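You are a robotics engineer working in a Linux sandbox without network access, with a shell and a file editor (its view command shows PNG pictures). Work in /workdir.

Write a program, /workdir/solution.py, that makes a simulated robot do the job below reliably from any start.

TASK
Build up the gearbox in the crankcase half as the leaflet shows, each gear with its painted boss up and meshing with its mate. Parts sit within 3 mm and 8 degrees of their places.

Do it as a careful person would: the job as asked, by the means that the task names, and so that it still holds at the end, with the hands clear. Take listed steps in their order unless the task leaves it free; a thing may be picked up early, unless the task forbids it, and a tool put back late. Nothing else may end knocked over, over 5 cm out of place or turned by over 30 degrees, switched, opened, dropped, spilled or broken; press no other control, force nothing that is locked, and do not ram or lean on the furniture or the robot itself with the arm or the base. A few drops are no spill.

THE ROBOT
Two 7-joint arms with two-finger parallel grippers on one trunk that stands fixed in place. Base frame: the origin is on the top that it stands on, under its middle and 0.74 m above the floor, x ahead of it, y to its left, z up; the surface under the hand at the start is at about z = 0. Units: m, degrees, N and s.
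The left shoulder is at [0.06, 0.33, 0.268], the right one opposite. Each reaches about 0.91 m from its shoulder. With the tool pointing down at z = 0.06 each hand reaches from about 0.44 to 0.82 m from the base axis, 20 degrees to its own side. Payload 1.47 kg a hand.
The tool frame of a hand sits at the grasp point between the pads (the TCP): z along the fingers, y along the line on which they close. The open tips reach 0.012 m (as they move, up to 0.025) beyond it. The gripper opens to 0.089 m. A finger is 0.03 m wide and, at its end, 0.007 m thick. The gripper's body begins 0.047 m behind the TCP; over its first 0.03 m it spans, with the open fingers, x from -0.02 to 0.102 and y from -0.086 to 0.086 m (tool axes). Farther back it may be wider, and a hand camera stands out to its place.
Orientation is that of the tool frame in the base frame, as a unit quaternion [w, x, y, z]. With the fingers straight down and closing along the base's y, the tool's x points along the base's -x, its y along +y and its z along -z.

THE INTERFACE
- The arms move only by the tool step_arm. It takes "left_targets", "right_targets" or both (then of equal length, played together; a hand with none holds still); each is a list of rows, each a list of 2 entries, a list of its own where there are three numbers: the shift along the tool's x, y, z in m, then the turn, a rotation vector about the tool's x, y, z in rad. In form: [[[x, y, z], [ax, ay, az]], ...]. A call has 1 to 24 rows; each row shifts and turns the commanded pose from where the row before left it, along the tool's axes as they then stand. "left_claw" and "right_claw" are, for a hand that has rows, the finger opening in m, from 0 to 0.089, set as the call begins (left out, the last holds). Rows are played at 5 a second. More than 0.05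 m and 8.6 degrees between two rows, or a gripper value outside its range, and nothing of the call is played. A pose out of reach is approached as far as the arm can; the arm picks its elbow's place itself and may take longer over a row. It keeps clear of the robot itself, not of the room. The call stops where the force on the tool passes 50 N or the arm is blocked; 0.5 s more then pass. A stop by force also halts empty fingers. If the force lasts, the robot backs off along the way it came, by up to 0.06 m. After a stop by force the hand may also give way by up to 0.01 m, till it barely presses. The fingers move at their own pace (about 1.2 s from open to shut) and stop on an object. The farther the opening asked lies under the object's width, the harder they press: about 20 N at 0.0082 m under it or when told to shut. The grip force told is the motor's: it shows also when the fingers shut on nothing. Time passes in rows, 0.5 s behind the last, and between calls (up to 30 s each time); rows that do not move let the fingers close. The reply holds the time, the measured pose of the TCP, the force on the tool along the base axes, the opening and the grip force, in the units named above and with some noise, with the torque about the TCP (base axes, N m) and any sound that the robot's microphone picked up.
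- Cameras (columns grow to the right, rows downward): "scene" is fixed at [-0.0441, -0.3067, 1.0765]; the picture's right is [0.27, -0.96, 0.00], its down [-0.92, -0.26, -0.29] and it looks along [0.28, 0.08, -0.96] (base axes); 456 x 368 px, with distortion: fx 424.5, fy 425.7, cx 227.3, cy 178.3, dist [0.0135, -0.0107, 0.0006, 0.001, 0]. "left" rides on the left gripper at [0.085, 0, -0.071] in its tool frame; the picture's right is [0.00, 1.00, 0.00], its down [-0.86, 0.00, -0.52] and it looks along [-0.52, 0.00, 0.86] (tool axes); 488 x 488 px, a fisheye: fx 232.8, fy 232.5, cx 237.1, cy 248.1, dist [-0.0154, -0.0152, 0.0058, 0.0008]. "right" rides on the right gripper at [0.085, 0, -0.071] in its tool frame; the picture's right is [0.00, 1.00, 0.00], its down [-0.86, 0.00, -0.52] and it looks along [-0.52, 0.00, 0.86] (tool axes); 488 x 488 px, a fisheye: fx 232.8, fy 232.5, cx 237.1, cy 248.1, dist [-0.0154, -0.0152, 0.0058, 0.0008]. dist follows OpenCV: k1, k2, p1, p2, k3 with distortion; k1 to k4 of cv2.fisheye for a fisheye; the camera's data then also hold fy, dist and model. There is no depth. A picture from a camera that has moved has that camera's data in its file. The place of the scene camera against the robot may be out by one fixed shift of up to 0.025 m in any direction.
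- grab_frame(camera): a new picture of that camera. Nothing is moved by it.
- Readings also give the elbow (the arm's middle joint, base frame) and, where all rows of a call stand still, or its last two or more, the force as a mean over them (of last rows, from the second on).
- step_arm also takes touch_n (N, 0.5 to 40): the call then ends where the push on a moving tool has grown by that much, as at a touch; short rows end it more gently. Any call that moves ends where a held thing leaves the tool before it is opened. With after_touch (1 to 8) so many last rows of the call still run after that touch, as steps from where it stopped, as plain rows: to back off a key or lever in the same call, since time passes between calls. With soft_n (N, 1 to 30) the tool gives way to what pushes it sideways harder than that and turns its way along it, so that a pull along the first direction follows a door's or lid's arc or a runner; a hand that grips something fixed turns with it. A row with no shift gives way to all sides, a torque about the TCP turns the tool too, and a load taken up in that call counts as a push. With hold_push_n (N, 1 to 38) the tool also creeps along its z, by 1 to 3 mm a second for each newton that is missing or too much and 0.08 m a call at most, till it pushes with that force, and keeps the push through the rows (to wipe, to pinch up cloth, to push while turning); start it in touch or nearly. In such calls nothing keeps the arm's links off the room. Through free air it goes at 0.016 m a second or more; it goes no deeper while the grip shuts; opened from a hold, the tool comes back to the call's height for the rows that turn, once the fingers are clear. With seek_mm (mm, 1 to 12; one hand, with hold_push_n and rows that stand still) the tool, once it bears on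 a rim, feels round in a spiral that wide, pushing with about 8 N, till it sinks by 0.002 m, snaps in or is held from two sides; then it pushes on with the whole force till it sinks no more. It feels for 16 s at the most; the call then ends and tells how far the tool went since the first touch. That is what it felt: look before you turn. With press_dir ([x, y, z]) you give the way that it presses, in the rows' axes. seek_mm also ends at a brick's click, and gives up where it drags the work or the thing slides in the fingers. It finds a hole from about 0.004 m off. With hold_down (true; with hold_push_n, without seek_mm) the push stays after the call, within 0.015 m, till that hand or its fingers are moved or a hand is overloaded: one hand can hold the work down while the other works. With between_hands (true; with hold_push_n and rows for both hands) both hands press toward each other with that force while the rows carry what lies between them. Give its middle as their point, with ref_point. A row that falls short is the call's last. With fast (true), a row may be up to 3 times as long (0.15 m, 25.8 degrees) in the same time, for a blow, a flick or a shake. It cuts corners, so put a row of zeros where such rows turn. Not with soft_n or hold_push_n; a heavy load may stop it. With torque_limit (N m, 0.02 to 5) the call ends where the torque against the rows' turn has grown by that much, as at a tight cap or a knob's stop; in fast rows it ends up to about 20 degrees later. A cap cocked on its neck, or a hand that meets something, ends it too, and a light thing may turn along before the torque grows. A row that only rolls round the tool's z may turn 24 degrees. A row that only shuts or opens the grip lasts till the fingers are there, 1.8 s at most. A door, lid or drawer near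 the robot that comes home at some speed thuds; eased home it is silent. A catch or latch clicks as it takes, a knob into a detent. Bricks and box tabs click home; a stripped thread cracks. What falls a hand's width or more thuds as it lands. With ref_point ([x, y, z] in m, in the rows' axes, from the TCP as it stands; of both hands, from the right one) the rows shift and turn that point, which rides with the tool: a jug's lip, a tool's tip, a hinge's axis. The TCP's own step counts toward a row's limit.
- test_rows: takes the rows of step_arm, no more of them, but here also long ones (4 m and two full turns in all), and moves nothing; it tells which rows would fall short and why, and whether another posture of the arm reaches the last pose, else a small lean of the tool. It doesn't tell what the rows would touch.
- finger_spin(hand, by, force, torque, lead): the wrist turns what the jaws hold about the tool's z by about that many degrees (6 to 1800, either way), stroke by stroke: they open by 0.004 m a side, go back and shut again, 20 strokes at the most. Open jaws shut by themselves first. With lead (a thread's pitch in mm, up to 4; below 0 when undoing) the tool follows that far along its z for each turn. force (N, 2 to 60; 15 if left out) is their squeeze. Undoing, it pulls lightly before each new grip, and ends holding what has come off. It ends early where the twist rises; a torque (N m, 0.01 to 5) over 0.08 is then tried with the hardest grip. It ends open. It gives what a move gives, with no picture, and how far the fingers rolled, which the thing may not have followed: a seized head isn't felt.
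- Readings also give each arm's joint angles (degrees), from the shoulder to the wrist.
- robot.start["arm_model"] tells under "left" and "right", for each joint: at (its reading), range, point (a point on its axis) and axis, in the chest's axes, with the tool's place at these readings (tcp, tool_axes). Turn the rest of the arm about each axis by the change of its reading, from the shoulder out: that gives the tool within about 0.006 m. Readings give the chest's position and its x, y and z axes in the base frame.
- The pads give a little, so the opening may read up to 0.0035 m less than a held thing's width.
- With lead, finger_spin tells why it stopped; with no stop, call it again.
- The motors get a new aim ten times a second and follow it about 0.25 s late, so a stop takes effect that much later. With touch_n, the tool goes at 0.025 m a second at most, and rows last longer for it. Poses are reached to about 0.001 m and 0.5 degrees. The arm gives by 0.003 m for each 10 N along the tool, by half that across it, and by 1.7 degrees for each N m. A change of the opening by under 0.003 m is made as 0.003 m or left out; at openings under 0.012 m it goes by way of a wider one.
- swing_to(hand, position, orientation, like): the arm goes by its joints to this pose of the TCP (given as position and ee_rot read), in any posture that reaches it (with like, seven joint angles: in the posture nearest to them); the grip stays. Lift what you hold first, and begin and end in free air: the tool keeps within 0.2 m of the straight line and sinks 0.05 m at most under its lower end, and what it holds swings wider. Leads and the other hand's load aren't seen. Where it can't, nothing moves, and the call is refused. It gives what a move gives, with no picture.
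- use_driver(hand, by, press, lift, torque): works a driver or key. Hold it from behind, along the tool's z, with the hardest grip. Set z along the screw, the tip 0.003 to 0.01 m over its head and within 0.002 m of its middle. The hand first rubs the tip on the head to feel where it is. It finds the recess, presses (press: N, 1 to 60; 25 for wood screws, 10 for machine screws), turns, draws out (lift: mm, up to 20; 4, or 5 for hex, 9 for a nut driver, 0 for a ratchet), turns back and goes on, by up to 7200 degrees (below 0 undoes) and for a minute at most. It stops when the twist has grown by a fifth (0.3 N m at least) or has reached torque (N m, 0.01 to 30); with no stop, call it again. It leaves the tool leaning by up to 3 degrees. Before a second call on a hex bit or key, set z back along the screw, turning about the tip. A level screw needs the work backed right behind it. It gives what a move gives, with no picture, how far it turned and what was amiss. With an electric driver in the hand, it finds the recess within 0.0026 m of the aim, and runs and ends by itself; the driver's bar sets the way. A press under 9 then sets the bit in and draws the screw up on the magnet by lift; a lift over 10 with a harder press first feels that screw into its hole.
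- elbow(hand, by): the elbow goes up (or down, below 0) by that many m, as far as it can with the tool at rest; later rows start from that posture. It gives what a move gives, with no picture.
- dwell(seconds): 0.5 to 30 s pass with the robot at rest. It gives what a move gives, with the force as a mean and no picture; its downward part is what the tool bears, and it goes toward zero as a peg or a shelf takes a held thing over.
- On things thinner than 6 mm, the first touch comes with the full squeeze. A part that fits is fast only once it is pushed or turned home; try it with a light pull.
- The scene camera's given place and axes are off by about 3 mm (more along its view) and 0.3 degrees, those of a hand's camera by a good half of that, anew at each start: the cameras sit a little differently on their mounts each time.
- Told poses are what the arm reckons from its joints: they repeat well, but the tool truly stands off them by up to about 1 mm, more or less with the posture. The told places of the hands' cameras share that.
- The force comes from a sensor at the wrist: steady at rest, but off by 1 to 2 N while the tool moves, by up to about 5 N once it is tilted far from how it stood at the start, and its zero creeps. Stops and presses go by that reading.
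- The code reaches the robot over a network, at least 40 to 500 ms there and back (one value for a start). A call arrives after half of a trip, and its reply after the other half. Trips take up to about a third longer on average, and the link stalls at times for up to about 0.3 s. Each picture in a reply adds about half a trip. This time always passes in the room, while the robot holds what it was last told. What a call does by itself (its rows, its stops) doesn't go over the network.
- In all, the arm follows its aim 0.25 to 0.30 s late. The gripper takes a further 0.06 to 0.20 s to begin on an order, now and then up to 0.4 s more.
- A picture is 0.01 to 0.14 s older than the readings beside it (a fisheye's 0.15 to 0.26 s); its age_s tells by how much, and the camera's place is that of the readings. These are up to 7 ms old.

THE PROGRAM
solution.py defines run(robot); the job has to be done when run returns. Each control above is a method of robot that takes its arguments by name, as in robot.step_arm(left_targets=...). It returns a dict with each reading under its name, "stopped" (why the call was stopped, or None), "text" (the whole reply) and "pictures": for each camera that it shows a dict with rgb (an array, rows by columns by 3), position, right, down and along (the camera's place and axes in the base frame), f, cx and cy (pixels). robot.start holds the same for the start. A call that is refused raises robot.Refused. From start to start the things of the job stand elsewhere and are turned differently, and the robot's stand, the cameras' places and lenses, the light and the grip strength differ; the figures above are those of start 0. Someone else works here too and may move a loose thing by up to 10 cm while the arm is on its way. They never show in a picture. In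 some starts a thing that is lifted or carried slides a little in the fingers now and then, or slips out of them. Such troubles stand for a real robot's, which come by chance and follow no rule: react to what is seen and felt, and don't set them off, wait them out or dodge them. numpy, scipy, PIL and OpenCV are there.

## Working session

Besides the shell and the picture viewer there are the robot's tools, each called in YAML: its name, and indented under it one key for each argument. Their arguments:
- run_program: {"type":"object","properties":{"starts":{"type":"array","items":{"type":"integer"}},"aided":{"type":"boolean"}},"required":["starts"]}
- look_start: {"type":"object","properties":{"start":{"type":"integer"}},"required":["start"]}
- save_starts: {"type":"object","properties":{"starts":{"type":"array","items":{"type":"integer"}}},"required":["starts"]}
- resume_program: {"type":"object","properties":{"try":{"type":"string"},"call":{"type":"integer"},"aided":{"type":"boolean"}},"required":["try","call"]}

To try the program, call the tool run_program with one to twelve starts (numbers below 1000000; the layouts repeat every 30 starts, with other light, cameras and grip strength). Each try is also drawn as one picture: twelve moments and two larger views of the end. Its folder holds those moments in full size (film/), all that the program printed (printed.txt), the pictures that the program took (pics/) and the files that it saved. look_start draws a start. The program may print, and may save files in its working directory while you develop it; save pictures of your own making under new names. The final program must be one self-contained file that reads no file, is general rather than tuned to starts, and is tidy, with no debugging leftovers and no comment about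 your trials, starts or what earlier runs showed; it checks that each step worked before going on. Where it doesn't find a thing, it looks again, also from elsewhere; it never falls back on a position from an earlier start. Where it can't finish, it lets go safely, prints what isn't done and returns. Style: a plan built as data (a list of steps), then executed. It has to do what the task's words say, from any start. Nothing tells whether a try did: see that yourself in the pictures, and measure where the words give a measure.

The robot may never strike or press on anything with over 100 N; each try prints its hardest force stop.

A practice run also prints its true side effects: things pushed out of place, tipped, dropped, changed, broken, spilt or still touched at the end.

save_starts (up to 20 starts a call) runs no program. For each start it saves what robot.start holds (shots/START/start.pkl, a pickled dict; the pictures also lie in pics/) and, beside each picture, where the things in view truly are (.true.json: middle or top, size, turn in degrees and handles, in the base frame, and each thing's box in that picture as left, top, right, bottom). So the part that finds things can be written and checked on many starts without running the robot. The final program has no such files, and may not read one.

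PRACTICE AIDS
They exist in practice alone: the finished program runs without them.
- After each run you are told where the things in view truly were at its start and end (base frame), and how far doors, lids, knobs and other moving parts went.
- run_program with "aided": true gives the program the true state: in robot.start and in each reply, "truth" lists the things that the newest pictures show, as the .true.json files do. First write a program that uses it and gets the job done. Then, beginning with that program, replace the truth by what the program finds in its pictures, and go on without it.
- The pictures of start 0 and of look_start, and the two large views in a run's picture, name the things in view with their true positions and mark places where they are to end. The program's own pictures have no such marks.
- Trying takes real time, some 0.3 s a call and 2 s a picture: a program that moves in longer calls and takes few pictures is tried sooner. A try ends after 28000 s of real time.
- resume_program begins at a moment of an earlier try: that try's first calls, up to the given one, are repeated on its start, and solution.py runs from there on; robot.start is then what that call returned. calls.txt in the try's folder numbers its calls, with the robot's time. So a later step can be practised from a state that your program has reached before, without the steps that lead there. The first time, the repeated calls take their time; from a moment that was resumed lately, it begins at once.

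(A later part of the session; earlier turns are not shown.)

```bash
cd /workdir && ls && wc -l src/*.py && cat src/00_head.py src/05_hand.py src/10_view.py
```

```text
__pycache__
_a.py
ba.py
ba1.py
bk.sh
build.sh
cal.pkl
cam.py
d3.py
dev_collect.py
devlib.py
drops.pkl
dv.py
ed.py
find.pkl
loc.pkl
mont.py
old
pics
rp.py
runs
shots
solution.py
src
start0
t24.pkl
t_c.py
t_case.py
t_col.py
t_conf.py
t_dim.py
t_drop.py
t_find.py
t_find_show.py
t_fix.py
t_fix2.py
t_fix3.py
t_h.py
t_held.py
t_lay.py
t_loc.py
t_mem.py
t_ov.py
t_plan.py
t_rank.py
t_terms.py
tr.sh
truth.py
v
x_drop.py
x_exp.py
x_phys.py
x_phys2.py
x_phys3.py
x_phys4.py
x_trace.py
   136 src/00_head.py
    42 src/05_hand.py
   124 src/10_view.py
    85 src/20_fit.py
   114 src/25_case.py
   147 src/30_shapes.py
   104 src/32_room.py
   116 src/34_sight.py
   244 src/35_find.py
   156 src/40_arm.py
   225 src/50_grips.py
    66 src/60_plan.py
   239 src/70_bench.py
    82 src/75_choice.py
   322 src/80_job.py
  2202 total
"""Builds up the gearbox in the crankcase half, step by step as the leaflet shows.

Lengths are in mm and angles in degrees; places are in the robot's base frame unless said otherwise.
"""
import copy
import itertools
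from collections import Counter
from contextlib import suppress
from dataclasses import dataclass, field, replace
from functools import cache, cached_property, reduce

import cv2
import numpy as np
from scipy import ndimage
from scipy.spatial.transform import Rotation

EAST, NORTH, UP = np.eye(3)


class Setback(Exception):
    """A step went wrong in a way that another attempt may mend. The blame counts against the grip that was tried."""

    def __init__(self, reason, blame=1.0):
        super().__init__(reason)
        self.blame = blame


# ---------------------------------------------------------------- geometry

def vec(*values):
    return np.array(values, float)


def norm(v):
    return np.sqrt(np.einsum("...i,...i", v, v))


def unit(v):
    return v / (norm(v)[..., None] + 1e-12)


def wrap(angle):
    return (angle + 180) % 360 - 180


def azimuth(v):
    return np.degrees(np.arctan2(v[1], v[0]))


def heading(angle):
    return np.stack([np.cos(np.radians(angle)), np.sin(np.radians(angle)), 0 * angle], -1)


def between(a, b):
    return np.degrees(np.arccos(np.clip(a @ b, -1, 1)))


def turn(axis, angle=1.0):
    """The rotation about an axis by an angle, which the axis' length multiplies."""
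    return Rotation.from_rotvec(np.radians(angle) * axis).as_matrix()


def turn_of(rotation):
    return Rotation.from_matrix(rotation).as_rotvec(degrees=True)


def swing(a, b):
    """The least rotation that takes one direction into another."""
    across = np.cross(a, b)
    if norm(across) < 1e-9:
        across = np.cross(a, EAST if abs(a[0]) < 0.9 else NORTH)
    return turn(unit(across), between(a, b))


def box_distance(points, low, high):
    beyond = np.maximum(low - points, points - high)
    return norm(np.maximum(beyond, 0)) + np.minimum(reduce(np.maximum, np.moveaxis(beyond, -1, 0)), 0)


def outline_distance(points, outline):
    """How far points lie outside an outline that runs clockwise, seen from above."""
    flat, sides = points[..., None, :2] - outline, np.roll(outline, -1, 0) - outline
    share = np.clip((flat * sides).sum(-1) / (sides ** 2).sum(-1), 0, 1)
    across = flat - share[..., None] * sides
    nearest = norm(across).argmin(-1)[..., None]
    outward = across[..., 1] * sides[:, 0] - across[..., 0] * sides[:, 1]
    return np.take_along_axis(norm(across) * np.sign(outward), nearest, -1)[..., 0]


def corners_of(low, high):
    return np.array(list(itertools.product(*zip(low, high))))


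@dataclass(eq=False)
class Pose:
    """A frame: its origin and its axes as columns."""
    at: np.ndarray
    axes: np.ndarray = field(default_factory=lambda: np.eye(3))

    @property
    def axis(self):
        return self.axes[:, 2]

    def __call__(self, points):
        return points @ self.axes.T + self.at

    def __mul__(self, other):
        return Pose(self(other.at), self.axes @ other.axes)

    def local(self, points):
        return (points - self.at) @ self.axes

    def inverse(self):
        return Pose(-self.at @ self.axes, self.axes.T)

    def shifted(self, by):
        return Pose(self.at + by, self.axes)

    def turned(self, rotation, about):
        return Pose(about + rotation @ (self.at - about), rotation @ self.axes)

    def along(self, height):
        return self.at + height * self.axis


def upright_tool(at, camera_side):
    """The tool pointing down, with its camera standing out toward an azimuth."""
    return Pose(np.asarray(at, float), turn(UP, camera_side) @ np.diag([1.0, -1.0, -1.0]))


def lean_and_side(axes):
    """Splits a tool's orientation into its lean (a rotation vector) and its camera's azimuth."""
    lean = swing(-UP, axes[:, 2])
    return turn_of(lean), azimuth(lean.T @ axes[:, 0])




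# ---------------------------------------------------------------- the gripper's shape

WIDE_OPEN = 89.0
CAMERA_BOXES = 2
WRIST = 247.0
WRIST_BOX = vec(-45, -45, -WRIST - 50), vec(45, 45, -230)


def tip_reach(opening):
    """How far the finger tips stand beyond the TCP: they swing on links."""
    return np.sqrt(55 ** 2 - (opening / 2 - 9) ** 2) - 29.7


def hand_boxes(opening):
    """The gripper as boxes in the tool's frame: the fingers first, the camera and its bracket last."""
    half, tip = opening / 2, tip_reach(opening)
    finger = [((-15, half, tip - 12), (15, half + 7.5, tip)),
              ((-15, half, tip - 45), (15, half + 13, tip - 12)),
              ((-9, half + 3, tip - 68), (9, half + 35, tip - 42)),
              ((-9, 20, -100), (9, max(64, half + 43), tip - 60))]
    boxes = [box for (x0, y0, z0), (x1, y1, z1) in finger
             for box in (((x0, y0, z0), (x1, y1, z1)), ((x0, -y1, z0), (x1, -y0, z1)))]
    boxes += [((-21, -52, -80), (30, 52, -47)),
              ((-40, -52, -230), (40, 52, -80)),
              ((-60, -15, -127), (-30, 15, -78)),
              ((35, -12, -125), (90, 12, -90)),
              ((70, -14, -104), (108, 14, -62))]
    return np.array(boxes, float)


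@cache
def hand_points(opening):
    """Points all over the gripper and the wrist, closer together on the fingers."""
    points = []
    for low, high in [*hand_boxes(opening), WRIST_BOX]:
        pitch = 5 if high[2] > -30 else 10 if high[2] > -200 else 30
        lines = [np.linspace(a, b, int(np.ceil((b - a) / pitch)) + 1) for a, b in zip(low, high)]
        grid = np.stack(np.meshgrid(*lines), -1).reshape(-1, 3)
        points.append(grid[box_distance(grid, low, high) > -0.1])
    return np.concatenate(points)
# ---------------------------------------------------------------- cameras

CAMERA_IN_TOOL = vec(85, 0, -70.5)

# Each tint covers a stretch of the plane of log(red / green) and log(blue / green). The last two are background.
GREY, RED, YELLOW, BLUE, ORANGE, BACKGROUND = range(6)
TINT_STRETCHES = np.array([((0, 0.06), (0.05, -0.05)), ((0.42, -0.03), (1.2, -0.1)), ((0.1, -0.46), (0.2, -1.5)),
                           ((-0.07, 0.28), (-0.6, 0.75)), ((0.26, -0.12), (0.55, -0.42)),
                           ((0.17, -0.24), (0.26, -0.32)), ((-0.16, -0.11), (-0.35, -0.2))], np.float32)
TINT_WIDTHS = np.float32([0.08, 0.06, 0.06, 0.06, 0.04, 0.035, 0.035])
CHROMA_SCALE, GRAIN_SCALE = 80, 1000
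# How much each tint seen (columns) speaks for the one expected (rows). Bare steel may mirror wood or brass.
TINT_SUPPORT = np.float32([(1, -1, -0.4, -1, 0.2, 0.2), (0, 1, -1, -1, 0.5, 0), (0, -1, 1, -1, 0, 0.1),
                           (0, -1, -1, 1, -1, 0), (0, 0.5, -0.5, -1, 1, 0.1), (0, 0, 0, 0, 0.2, 1)])


def tint_table():
    """How likely each tint is, all over that plane."""
    chroma = (np.moveaxis(np.indices((256, 256), np.float32), 0, -1) - 127.5) / CHROMA_SCALE
    likeness = []
    for (first, last), width in zip(TINT_STRETCHES, TINT_WIDTHS):
        share = np.clip((chroma - first) @ (last - first) / norm(last - first) ** 2, 0, 1)
        likeness.append((1 + (norm(chroma - first - share[..., None] * (last - first)) / width) ** 2) ** -2)
    return np.dstack([*likeness[:BACKGROUND], sum(likeness[BACKGROUND:])]) / sum(likeness)[..., None]


TINT_TABLE = tint_table()


@dataclass(eq=False)
class View:
    """A picture of a hand's fisheye camera, with the hand's pose and opening.

    It is corrected for the camera's mount (shift and turn in its own axes, shift in the base's) and for its colour cast.
    Where it is compared with a former view, only its fresh pixels count.
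    """
    picture: dict
    tool: Pose
    gap: float
    mount: np.ndarray
    white: np.ndarray
    fresh: np.ndarray = None

    def __post_init__(self):
        picture = self.picture
        axes = np.array([picture["right"], picture["down"], picture["along"]], float).T
        self.told = Pose(1000 * np.array(picture["position"], float), Rotation.from_matrix(axes).as_matrix())
        self.pose = (self.told * Pose(self.mount[:3], turn(self.mount[3:6]))).shifted(self.mount[6:])
        self.focal = vec(picture["f"], picture["fy"])
        self.centre = vec(picture["cx"], picture["cy"])
        self.lens = [float(k) for k in picture["dist"]]

    @cached_property
    def smooth(self):
        return cv2.GaussianBlur(np.float32(self.picture["rgb"])[..., :3] / np.float32(self.white), (0, 0), 0.6)

    @cached_property
    def free(self):
        """Where the picture shows the room rather than the lens' rim or the hand itself."""
        free = np.zeros(np.shape(self.picture["rgb"])[:2], np.uint8)
        cv2.circle(free, tuple(self.centre.astype(int).tolist()), int(1.07 * self.focal[0]), 1, -1)
        for low, high in hand_boxes(self.gap)[:-CAMERA_BOXES]:
            corners = self.tool(corners_of(low, high))
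            cv2.fillConvexPoly(free, cv2.convexHull(self.project(corners).astype(np.int32)), 0)
        return cv2.erode(free, np.ones((3, 3), np.uint8), borderValue=0) > 0

    @cached_property
    def chroma(self):
        logs = np.log(self.smooth + 4)
        return np.uint8(np.clip(128 + CHROMA_SCALE * (logs[..., ::2] - logs[..., 1:2]), 0, 255))

    def tints(self, cells):
        """How likely some pixels are to be of each tint."""
        tints, plain = TINT_TABLE[tuple(np.moveaxis(self.chroma[cells], -1, 0))], np.arange(BACKGROUND + 1) == BACKGROUND
        return tints if self.fresh is None else plain + self.fresh[cells][..., None] * (tints - plain)

    @cached_property
    def grain(self):
        """For each pixel, the doubled angle across its edge, as a vector that is the longer the clearer the edge."""
        down, right = np.gradient(np.sqrt(self.smooth), axis=(0, 1))
        doubled = np.stack([(right ** 2 - down ** 2).mean(2), (2 * right * down).mean(2)], -1)
        energy = (right ** 2 + down ** 2).mean(2)
        usual = 0.6 * energy + 0.4 * cv2.dilate(energy, np.ones((5, 5), np.uint8)) + 0.02
        weight = 1 if self.fresh is None else cv2.dilate(self.fresh, np.ones((3, 3), np.uint8))
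        return np.int16(GRAIN_SCALE * doubled * (weight / usual)[..., None])

    @cached_property
    def broad_grain(self):
        return np.int16(1.4 * cv2.GaussianBlur(self.grain, (0, 0), 2))

    def cells(self, pixels):
        """The rows and columns of the nearest pixels."""
        whole = np.clip(pixels + 0.5, 0, len(self.free) - 1).astype(np.intp)
        return whole[..., 1], whole[..., 0]

    def shows(self, pixels):
        return self.free[self.cells(pixels)]

    def against(self, former, level):
        """This view with all that it has in common with a former one, from about the same place, as background."""
        rays = self.rays()
        ground = self.pose.at + rays * (level - self.pose.at[2]) / np.minimum(rays[..., 2:], -0.1)
        ratio = np.log((replace(self).smooth + 12) / (sample(replace(former).smooth, former.project(ground)) + 12))
        ratio -= cv2.GaussianBlur(np.clip(ratio, -0.1, 0.1), (0, 0), 20)
        change = cv2.morphologyEx(cv2.GaussianBlur(norm(ratio), (0, 0), 1), cv2.MORPH_CLOSE, np.ones((5, 5), np.uint8))
        return replace(self, fresh=np.clip((change - 0.1) / 0.15, 0, 1))

    def rays(self):
        """The direction in which each pixel looks."""
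        flat = (np.moveaxis(np.indices(self.free.shape)[::-1], 0, -1) - self.centre) / self.focal
        angle = norm(flat)[..., None]
        angle = angle / self.stretch(angle / self.stretch(angle))
        return np.dstack([unit(flat) * np.sin(angle), np.cos(angle)]) @ self.pose.axes.T

    def stretch(self, angle):
        square = angle * angle
        k1, k2, k3, k4 = self.lens
        return 1 + square * (k1 + square * (k2 + square * (k3 + square * k4)))

    def project(self, points):
        local = self.pose.local(points)
        off_axis = np.hypot(local[..., 0], local[..., 1]) + 1e-9
        angle = np.minimum(np.arctan2(off_axis, local[..., 2]), 1.5)
        return self.centre + self.focal * local[..., :2] * (angle * self.stretch(angle) / off_axis)[..., None]
```

```bash
cd /workdir && cat src/20_fit.py src/25_case.py src/30_shapes.py src/32_room.py
```

```text
# ---------------------------------------------------------------- fitting edges

@dataclass(eq=False)
class Edges:
    """Points on edges, with the edges' directions. Polarity is 1 where the left side is the brighter, 0 if unknown."""
    points: np.ndarray
    tangents: np.ndarray
    polarity: np.ndarray

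    def placed(self, pose):
        return Edges(pose(self.points), self.tangents @ pose.axes.T, self.polarity)

    def only(self, kept):
        return Edges(self.points[kept], self.tangents[kept], self.polarity[kept])


def joined(pieces):
    return Edges(*(np.concatenate([getattr(piece, name) for piece in pieces])
                   for name in ("points", "tangents", "polarity")))


def arc(centre, radius, polarity=0, first=0, last=360, pitch=2.0):
    count = max(6, int(np.radians(last - first) * radius / pitch))
    angles = np.radians(first + (last - first) * (np.arange(count) + 0.5) / count)
    outward = np.stack([np.cos(angles), np.sin(angles), 0 * angles], 1)
    return Edges(centre + radius * outward, np.cross(UP, outward), np.full(count, polarity))


def line(a, b, polarity=0, pitch=2.0):
    count = max(1, int(norm(b - a) / pitch))
    share = (np.arange(count)[:, None] + 0.5) / count
    return Edges(a + share * (b - a), np.tile(unit(b - a), (count, 1)), np.full(count, polarity))


def polygon(corners, polarity=0, pitch=2.0):
    return joined([line(a, b, polarity, pitch) for a, b in zip(corners, np.roll(corners, -1, 0))])


def sample(image, pixels):
    """An image's values at an array of pixel places of any shape."""
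    flat = pixels.reshape(-1, 2).astype(np.float32)
    padded = np.zeros((len(flat) // 512 + 1, 512, 2), np.float32)
    padded.reshape(-1, 2)[:len(flat)] = flat
    values = cv2.remap(image, padded, None, cv2.INTER_LINEAR)
    return values.reshape(-1, *image.shape[2:])[:len(flat)].reshape(pixels.shape[:-1] + image.shape[2:])


def seek_edges(view, edges, reach):
    """Seeks each edge in the picture, within a reach in pixels.

    Gives how far off it is found, how fast a shift of its point would make up for that, and how clear it is.
    """
    pixels = view.project(edges.points)
    along = unit(view.project(edges.points + 0.1 * edges.tangents) - pixels)
    across = np.stack([along[:, 1], -along[:, 0]], 1)
    steps = np.arange(-reach - 0.75, reach + 0.76, 0.25)
    track = pixels[:, None] + steps[:, None] * across[:, None]
    profile = sum(sample(view.smooth, track + side * along[:, None]) for side in (-1, 0, 1)) / 3
    rise, steps = profile[:, 4:] - profile[:, :-4], steps[2:-2]
    polarity = edges.polarity[:, None]
    strength = np.where(polarity == 0, norm(rise) / np.sqrt(3), np.maximum(rise.mean(2) * polarity, 0))
    before, here, after = strength[:, :-2], strength[:, 1:-1], strength[:, 2:]
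    merit = np.sqrt(here) * ((here >= before) & (here > after)) * np.exp(-0.5 * (steps[1:-1] / reach) ** 2)
    best = np.arange(len(pixels)), merit.argmax(1)
    before, here, after = before[best], here[best], after[best]
    offset = steps[1:-1][best[1]] + 0.25 * np.clip(0.5 * (before - after) / (before - 2 * here + after - 1e-9), -1, 1)
    clearness = np.clip((here - 2) / 8, 0, 1) * (merit[best] > 0) * view.shows(pixels)
    slope = np.stack([((view.project(edges.points + 0.1 * axis) - pixels) * across).sum(1) for axis in np.eye(3)], 1)
    return offset, 10 * slope, clearness


def robust_step(slopes, offsets, weights, reach, stiffness, strain):
    """The change of the unknowns that best makes up the offsets, against springs that are strained already."""
    step = np.zeros(slopes.shape[1])
    for softness in (2, 1, 1, 1):
        weighted = slopes.T * (weights / (1 + (4 * (offsets - slopes @ step) / (reach * softness)) ** 2))
        step = np.linalg.solve(weighted @ slopes + stiffness, weighted @ offsets - stiffness @ strain)
    return step


def rigid_slopes(slope, points, about):
    """Slopes by a body's shift and by its turn about a point."""
    return np.hstack([slope, np.radians(np.cross(points - about, slope))])


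# ---------------------------------------------------------------- the crankcase half
# Its frame stands on the bench's surface under the main shaft's seat; the lay shaft's seat lies toward -y.

MAIN_SEAT, LAY_SEAT = vec(0, 0, 56), vec(0, -42, 56)
DRUM_BOSS, KICK_BOSS = vec(60, -18.2, 56), vec(-12, -100.2, 56)
NEAR_LUG, FAR_LUG = vec(-74.4, -108.5, 58), vec(74.2, 87.6, 58)
SLOT = vec(-56, -7, 50)
CRANK_BOSS = vec(-4, 76, 48)
BOLT_LUGS = [vec(x, y, 58) for x, y in ((91.5, 27.35), (93.5, -66.6), (36.5, -129.1), (-58.1, -121.7),
                                        (-85.5, -3.5), (-64.5, 109.4), (11.6, 132.3))]
RIM = np.array([(100, -22), (98, -50), (91, -72), (62, -106), (30, -131), (0, -136), (-30, -133), (-58, -120),
                (-73, -90), (-80, -50), (-83, 0), (-81, 60), (-75, 90), (-62, 110), (-30, 124), (10, 130), (38, 126),
                (56, 113), (66, 88), (68, 62), (75, 42), (89, 26), (97, 5)], float)
RIM_TOP, WALL, CASE_FLOOR, RIB_TOP = 58, 6, 36, 44
RIBS = np.array([((19, -58, 0), (67, -92, 0)), ((-24, -59, 0), (-73, -72, 0)), ((30, 77, 0), (62, 75, 0)),
                 ((-40, 79, 0), (-72, 76, 0)), ((-1, 25, 0), (-4, 42, 0)), ((-8, -114, 0), (-2, -132, 0))], float)
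CASE_POSTS = ([(MAIN_SEAT, 25), (LAY_SEAT, 25), (DRUM_BOSS, 14), (KICK_BOSS, 14), (CRANK_BOSS, 34),
               (NEAR_LUG, 10.6), (FAR_LUG, 10.6)] + [(lug, 7) for lug in BOLT_LUGS])

# As (x, x, y, y, top): the board that the case is fixed on, with the shafts' rack, the washers' rail and the holders
# of the strainer and of the dowels; then the case's stand, the web between its seats and the strainer's pocket.
WOODEN_BLOCKS = [(-180.5, 129, -412, 387, 12), (74, 110.5, 162.5, 363, 35), (-75, -67, 165, 280, 20),
                 (-136, -114, -256, -198, 22), (-138, -114, -367, -287, 20)]
CASE_BLOCKS = [(-75, 75, -134, 111, 20), (-25, 25, -42, 0, 56), (-63, -49, -34, 20, 50)]


RIM_MAP = np.float32([outline_distance(row, RIM) for row in np.dstack(np.meshgrid(range(-250, 250), range(-250, 250)))])


def rim_distance(points):
    return sample(RIM_MAP, np.clip(points[..., :2] + 250, 0, 499))


def tub_distance(points):
    flat = np.stack([rim_distance(points), points[..., 2]], -1)
    return np.minimum(box_distance(flat, vec(-WALL, 0), vec(0, RIM_TOP)),
                      box_distance(flat, vec(-999, 0), vec(0, CASE_FLOOR)))


def rectangle(centre, half_x, half_y):
    return centre + np.array([(1, 1, 0), (-1, 1, 0), (-1, -1, 0), (1, -1, 0)]) * (half_x, half_y, 0)


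def case_edges():
    """The edges of the machined faces, which are brighter than what lies round them."""
    pieces = [arc(MAIN_SEAT, 25, 1, 0, 180), arc(LAY_SEAT, 25, 1, 180, 360),
              line(LAY_SEAT + 25 * EAST, MAIN_SEAT + 25 * EAST, 1),
              line(MAIN_SEAT - 25 * EAST, LAY_SEAT - 25 * EAST, 1),
              polygon(rectangle(SLOT, 7.1, 27.1), 1), polygon(rectangle(SLOT, 2.7, 22.3), -1),
              arc(CRANK_BOSS, 34, 1)]
    for seat in MAIN_SEAT, LAY_SEAT:
        pieces += [arc(seat, 17.7, -1), arc(seat - 6 * UP, 7.5, -1)]
    for boss, bore in (DRUM_BOSS, 6.4), (KICK_BOSS, 7.4):
        pieces += [arc(boss, 14, 1), arc(boss, bore, -1)]
    for lug, radius, bore in [(NEAR_LUG, 10.6, 5.3), (FAR_LUG, 10.6, 5.3)] + [(lug, 7, 2.4) for lug in BOLT_LUGS]:
        outward = azimuth(lug * (2, 1, 0))
        pieces += [arc(lug, radius, 1, outward - 80, outward + 80), arc(lug, bore, -1)]
    return joined(pieces)


CASE_EDGES = case_edges()


def spot_case(views):
    """Tries the case's edges at every place and turn in front of the robot, on level copies of the pictures."""
    pitch, half = 2.0, 75
    grid = np.stack(np.meshgrid(np.arange(0, 700, pitch), np.arange(-650, 650, pitch), [57.0], indexing="ij"), -1)[:, :, 0]
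    slope = 0
    for view in views:
        pixels = view.project(grid)
        level = cv2.GaussianBlur(sample(view.smooth.mean(2), pixels), (0, 0), 1)
        rise = np.stack(np.gradient(level), -1)
        slope = slope + rise / (norm(rise)[..., None] + 3) * view.shows(pixels)[..., None]
    slope = cv2.GaussianBlur(slope.astype(np.float32), (0, 0), 0.7)
    found = []
    for angle in range(0, 360, 2):
        edges = CASE_EDGES.placed(Pose(np.zeros(3), turn(UP, angle)))
        pattern = np.zeros((2 * half + 1, 2 * half + 1, 2), np.float32)
        cells = tuple(np.round(edges.points[:, :2] / pitch + half).astype(int).T)
        pattern[cells] = np.cross(UP, edges.tangents)[:, :2] * edges.polarity[:, None]
        match = cv2.matchTemplate(slope, pattern, cv2.TM_CCORR)
        row, column = np.unravel_index(match.argmax(), match.shape)
        found.append((match.max() / len(edges.points), angle, row + half, column + half))
    score, angle, row, column = max(found)
    return Pose(grid[row, column] * (1, 1, 0), turn(UP, angle)), score


def fit_case(case, views, mount, mount_spread, reaches=(5, 3, 2, 1.5, 1.5)):
    """Fits the case's pose and a camera's mount to pictures. Also gives the share of the edges that agree."""
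    stiffness = np.diag(np.concatenate([vec(20, 20, 0.01, 0.001, 0.001, 20), np.repeat(mount_spread, 3)]) ** -2)
    given, mount = mount, mount.copy()
    for reach in reaches:
        edges, rows = CASE_EDGES.placed(case), []
        for view in views:
            view = replace(view, mount=mount)
            offset, slope, clearness = seek_edges(view, edges, reach)
            by_camera = -rigid_slopes(slope, edges.points, view.pose.at).reshape(-1, 3) @ view.pose.axes
            rows.append((np.hstack([rigid_slopes(slope, edges.points, case.at), by_camera.reshape(-1, 6)]),
                         offset, clearness))
        slopes, offsets, weights = map(np.concatenate, zip(*rows))
        step = robust_step(slopes, offsets, weights, reach, stiffness, np.concatenate([np.zeros(6), (mount - given)[:6]]))
        case = Pose(case.at + step[:3] * (1, 1, 0), turn(UP, step[5]) @ case.axes)
        mount[:6] += step[6:]
    return case, mount, np.mean(weights * (abs(offsets) < 0.6))


def white_of(case, views):
    """A camera's colour cast, from the case's bare faces."""
    faces = case(joined([arc(MAIN_SEAT, 21.5, 0, 0, 180), arc(LAY_SEAT, 21.5, 0, 180, 360),
                         arc(DRUM_BOSS, 10), arc(KICK_BOSS, 10.5)]).points)
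    colour = np.median(np.concatenate([sample(view.smooth, view.project(faces)) for view in views]), 0)
    return colour / colour.mean()


# ---------------------------------------------------------------- the parts' shapes
# A part's frame has its origin in the middle of its foot, and z along its axis.

MODULE = 1.75
SIDEWAYS = Pose(np.zeros(3), turn(UP, 90))


class Shape:
    """What a part looks like: its edges, points in layers from its core to its surround, and whence each is seen.

    It can be pinched at its waists: each is a frame whose y is the line of closing, a width, and the two corners of
    where the pads may bear. Its spins are the turns about its axis that leave it the same.
    """
    teeth = 0

    def prepare(self, edges, directions):
        self.edges, self.directions = edges, directions
        cloud = np.random.default_rng(0).uniform(self.low - 8, self.high + 8, (50000, 3))
        depth = self.distance(cloud)
        skin = cloud[(depth > -1.5) & (depth < -0.5)]
        self.skin = skin[self.tint(skin) >= 0][:300]
        self.skin_tint = self.tint(self.skin)
        self.halo = cloud[(depth > 2) & (depth < 4)][:300]
        self.core = cloud[depth < max(-4.5, 0.6 * depth.min())][:60]
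        self.bulk = cloud[depth < 0, 2].mean()
        self.reversible = self.distance(self.skin * (1, 1, -1) + self.height * UP).max() < 0
        self.surround = cloud[(depth > 5) & (depth < 8)][:200]
        march = np.concatenate([np.arange(0, 10, 0.75), np.arange(10, 100, 2)])[:, None, None]

        def nearest(points, steps):
            return np.array([self.distance(points + steps * way).min(0) for way in directions])

        self.edge_seen = (nearest(edges.points, march[1:]) > -0.25) & (abs(directions @ edges.tangents.T) < 0.97)
        self.skin_seen = nearest(self.skin, march[4:]) > 0.3
        self.halo_seen = np.minimum(nearest(self.halo, march), nearest(self.halo, -march)) > 1.5


class Turned(Shape):
    """A part made on a lathe: sections (low, high, radius, tint) and painted rings (height, inner, outer, tint).

    One section may be rough, with teeth or a spring in place of clean edges. A chamfer is (depth, width).
    """
    round, spins = True, range(0, 360, 10)

    def __init__(self, sections, bore=0.0, rings=(), rough=None, teeth=0, chamfer=(0, 0)):
        self.sections, self.bore, self.rings, self.teeth = sections, bore, rings, teeth
        self.height = sections[-1][1]
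        self.radius = max(section[2] for section in sections)
        self.low, self.high = vec(-self.radius, -self.radius, 0), vec(self.radius, self.radius, self.height)
        self.rough = None if rough is None else sections[rough]
        self.waists = [(SIDEWAYS, 2 * radius, low * UP, high * UP) for low, high, radius, _ in sections]
        self.waists += [(SIDEWAYS.shifted((radius + bore) / 2 * EAST), radius - bore, low * UP, high * UP)
                        for low, high, radius, _ in sections if bore]
        if self.height <= 20:
            end = sections[-1][2] - chamfer[1]
            self.waists += [(Pose(self.height / 2 * UP, turn(EAST, 90)), self.height, vec(0, 0, 0), end * UP)]
        pitch = 1.0 if self.radius < 6 else 2.0
        plain = [section for section in sections if section is not self.rough]
        depth, width = chamfer
        circles = {(np.clip(z, depth, self.height - depth), round(radius)): radius
                   for low, high, radius, _ in plain for z in (low, high)}
        if width:
            circles |= {(0, 0): sections[0][2] - width, (self.height, 0): sections[-1][2] - width}
        circles |= {(z, round(radius)): radius for z, inner, outer, _ in rings for radius in (inner, outer)}
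        circles |= {(z, 0): bore for z in (0, self.height) if bore}
        pieces = [arc(z * UP, radius, pitch=pitch) for (z, _), radius in circles.items()]
        pieces += [line(vec(0, side * radius, low), vec(0, side * radius, high), pitch=pitch)
                   for low, high, radius, _ in plain for side in (-1, 1) if high - low > 3]
        slants = np.radians(np.arange(3, 180, 6))
        self.prepare(joined(pieces), np.stack([np.sin(slants), 0 * slants, np.cos(slants)], 1))

    def distance(self, points):
        flat = np.stack([np.hypot(points[..., 0], points[..., 1]), points[..., 2]], -1)
        return np.min([box_distance(flat, vec(self.bore or -radius, low), vec(radius, high))
                       for low, high, radius, _ in self.sections], 0)

    def lowest(self, axes):
        """How far above the foot the lowest point lies, in an attitude."""
        level = np.hypot(*axes[2, :2])
        return min(z * axes[2, 2] - radius * level for low, high, radius, _ in self.sections for z in (low, high))

    def tint(self, points):
        """The tint at points of the skin; none (-1) in the bore, among the teeth and where paint ends."""
        radial, height = norm(points[:, :2]), points[:, 2]
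        tints = np.full(len(points), GREY)
        for low, high, _, tint in self.sections:
            tints[(height > low) & (height < high)] = tint
        for z, inner, outer, tint in self.rings:
            tints[(abs(height - z) < 3.5) & (radial > inner - 1) & (radial < outer + 2)] = -1
            tints[(abs(height - z) < 1.6) & (radial > inner + 0.5) & (radial < outer - 0.5)] = tint
        in_bore = (radial < self.bore + 1.5) & (abs(height - self.height / 2) < self.height / 2 - 1.5) & (self.bore > 0)
        return np.where(in_bore | (radial > self.radius - 3) & (self.teeth > 0), -1, tints)

    @staticmethod
    def facing(axes, toward):
        """The same axis, with x turned toward a direction."""
        side = unit(np.cross(axes[..., 2], toward + 1e-6))
        return np.stack([np.cross(side, axes[..., 2]), side, axes[..., 2]], -1)


class Plate(Shape):
    """A flat frame, long along x and thin along y, round a window of brass gauze."""
    round, spins = False, (0, 180)

    def __init__(self, length, thickness, height, border):
        self.height, self.radius, self.border = height, length / 2, border
        self.low, self.high = vec(-length / 2, -thickness / 2, 0), vec(length / 2, thickness / 2, height)
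        corners = corners_of(self.low, self.high)
        frames = [Pose(height / 2 * UP, axes) for axes in (SIDEWAYS.axes, np.eye(3), turn(EAST, 90))]
        halves = [abs(frame.local(self.high)) for frame in frames]
        self.waists = [(frame, 2 * half[1], -half * (1, 0, 1), half * (1, 0, 1)) for frame, half in zip(frames, halves)]
        pieces = [line(a, b) for a, b in itertools.combinations(corners, 2) if np.sum(a != b) == 1]
        ways = np.array([way for way in itertools.product((-1, -0.3, 0.3, 1), repeat=3) if 1 in np.abs(way)])
        self.prepare(joined(pieces), unit(ways))

    def distance(self, points):
        return box_distance(points, self.low, self.high)

    def lowest(self, axes):
        return (corners_of(self.low, self.high) @ axes[2]).min()

    def tint(self, points):
        return np.where(box_distance(points[:, ::2], self.low[::2], self.high[::2]) < -self.border, YELLOW, GREY)

    @staticmethod
    def facing(axes, toward):
        return axes


def gear(teeth, paint):
    tip = MODULE * (teeth / 2 + 1)
    ring = [(8.5, 12, min(16.6, tip - 4.5), paint)] if teeth > 17 else []
    return Turned([(0, 8.5, tip, GREY), (8.5, 12, 12, GREY), (12, 16.2, 12.2, paint)], 7.7, ring, 0, teeth)


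BEARING = Turned([(0, 11, 17.2, GREY)], 7.6, [(z, 10.5, 14.5, ORANGE) for z in (0, 11)])
MAIN_SHAFT = Turned([(0, 23, 7.3, GREY), (23, 33, 14, GREY), (33, 40.5, 10, GREY), (40.5, 103.3, 7.3, GREY)],
                    rough=1, teeth=14, chamfer=(1.3, 1.3))
LAY_SHAFT = Turned([(0, 23, 7.3, GREY), (23, 25, 9.7, GREY), (25, 103.3, 7.3, GREY)], chamfer=(1.3, 1.3))
WASHER = Turned([(0, 2, 13.4, GREY)], 7.9)
DRUM = Turned([(0, 18, 6, GREY), (18, 80, 17.1, GREY), (80, 92.3, 5.8, GREY)], chamfer=(0.8, 0.8))
SPINDLE = Turned([(0, 17.5, 6.8, GREY), (17.5, 22.5, 13.5, YELLOW), (22.5, 46, 12.4, GREY), (46, 50.3, 14, YELLOW),
                  (50.3, 88.4, 6.8, GREY)], rough=2, chamfer=(0.8, 0.8))
DOWEL = Turned([(0, 20, 5, GREY)], chamfer=(0.8, 2))
STRAINER = Plate(44, 5, 34, 4)


# ---------------------------------------------------------------- what stands in the way

MARGIN = 10.0
LEAFLET_SLANT, LEAFLET_TOP, CLUTTER_TOP = 61.5, 275, 90


class Solid:
    """A thing in the room: its frame, the box round it in that frame, and a finer distance if it has one.

    The plain ones are those of the background's tint.
    """

    def __init__(self, pose, low, high, distance=None, plain=False):
        self.pose, self.plain = pose, plain
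        self.distance = distance or (lambda points: box_distance(points, low, high))
        corners = pose(corners_of(low, high))
        self.low, self.high = corners.min(0), corners.max(0)

    def as_plain(self):
        solid = copy.copy(self)
        solid.plain = True
        return solid


def prism(flat_distance, top):
    """The distance from an upright body, given the one from its ground plan."""
    return lambda points: box_distance(np.stack([flat_distance(points), points[:, 2]], 1), vec(-999, 0), vec(0, top))


def post(at, radius, top):
    return Solid(Pose(at * (1, 1, 0)), vec(-radius, -radius, 0), vec(radius, radius, top),
                 prism(lambda points: norm(points[:, :2]) - radius, top))


def fixed_solids(case):
    """The bench, the board with its racks, and the case's floor, wall, bosses and ribs."""
    solids = [Solid(Pose(np.zeros(3)), vec(-2000, -2000, -500), vec(2000, 2000, 0), plain=True)]
    solids += [Solid(case, vec(x0, y0, 0), vec(x1, y1, top), plain=True) for x0, x1, y0, y1, top in WOODEN_BLOCKS]
    solids += [Solid(case, vec(x0, y0, 0), vec(x1, y1, top)) for x0, x1, y0, y1, top in CASE_BLOCKS]
    solids += [post(case(at), radius, at[2]) for at, radius in CASE_POSTS]
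    solids += [Solid(case * Pose(a, turn(UP, azimuth(b - a))), vec(0, -1.5, 0), vec(norm(b - a), 1.5, RIB_TOP)) for a, b in RIBS]
    return solids + [Solid(case, vec(-90, -140, 0), vec(105, 135, RIM_TOP), tub_distance)]


def robot_solids(shoulders):
    """The trunk with its foot and its bracket, and each arm's column with its flange."""
    origin = np.zeros(3)
    return ([post(origin, 22, 1100), post(origin, 51, 85), Solid(Pose(origin), vec(-130, -29, 0), vec(68, 29, 105))]
            + [post(at, *size) for at in shoulders for size in ((68, 15), (56, 330))])


def hand_solid(tool, opening):
    boxes = np.array([*hand_boxes(opening), WRIST_BOX])
    return Solid(tool, boxes[:, 0].min(0), boxes[:, 1].max(0),
                 lambda points: box_distance(points[:, None], boxes[:, 0], boxes[:, 1]).min(1))


def large_thing(case, footprint):
    """What stands on a footprint: behind the case the leaflet, which leans back; elsewhere a bin or the like."""
    points = case.local(footprint)[:, :2]
    rows = np.round(points[:, 1] / 10)
    if points[:, 0].min() > 100 and np.ptp(points[:, 1]) > 300:
        front = np.array([min(points[rows == row], key=lambda point: point[0]) for row in np.unique(rows)[3:-3]])
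        skew, foot = np.polyfit(front[:, 1], front[:, 0], 1)
        frame = case * Pose(vec(foot - 2, 0, 0), turn(UP, -np.degrees(np.arctan(skew))))
        across = frame.local(footprint)
        across = across[across[:, 0] < 40, 1]
        low, high = vec(0, across.min() - 3, 0), vec(300, across.max() + 3, LEAFLET_TOP)
        face = turn(NORTH, -LEAFLET_SLANT) @ UP
        return Solid(frame, low, high, lambda local: np.maximum(box_distance(local, low, high), local @ face))
    outline = cv2.boxPoints(cv2.minAreaRect(points.astype(np.float32))).astype(float)[::-1]
    return Solid(case, np.append(outline.min(0) - 12, 0), np.append(outline.max(0) + 12, CLUTTER_TOP),
                 prism(lambda local: outline_distance(local, outline) - np.minimum(local[:, 2] / 5, 12), CLUTTER_TOP))


def gaps_to(solids, points, margin=MARGIN):
    """How far each set of points stays from each of the solids that are near: sets by solids."""
    columns = np.ascontiguousarray(points.reshape(-1, 3).T)
    low, high = columns.min(1, initial=np.inf) - margin, columns.max(1, initial=-np.inf) + margin
    near = [solid for solid in solids if (solid.low < high).all() and (solid.high > low).all()]
    gaps = np.full((len(near) + 1, len(points)), margin, float)
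    for solid, row in zip(near, gaps):
        close = np.flatnonzero(columns[2] < solid.high[2] + margin)
        for values, least, most in zip(columns, solid.low - margin, solid.high + margin):
            close = close[(values[close] > least) & (values[close] < most)]
        np.minimum.at(row, close // points.shape[1], solid.distance(solid.pose.local(columns.T[close])))
    return gaps.T


def gaps_along(solids, points, poses, margin=MARGIN):
    return gaps_to(solids, np.array([pose(points) for pose in poses], np.float32), margin)


def meets(solids, points, directions, length=150):
    """Which rays run into a solid."""
    rays = points[:, None] + np.arange(2, length, 3.5)[:, None] * unit(directions)[:, None]
    return gaps_to(solids, rays, 0).min(1) < -0.5


def crowding(gaps):
    """A cost that grows as the gaps close, and rules a pose out where one of them is all but shut."""
    return np.where(gaps.min(-1) < 0.7, np.inf, (3 * (1 - gaps / MARGIN) ** 3).sum(-1))
```

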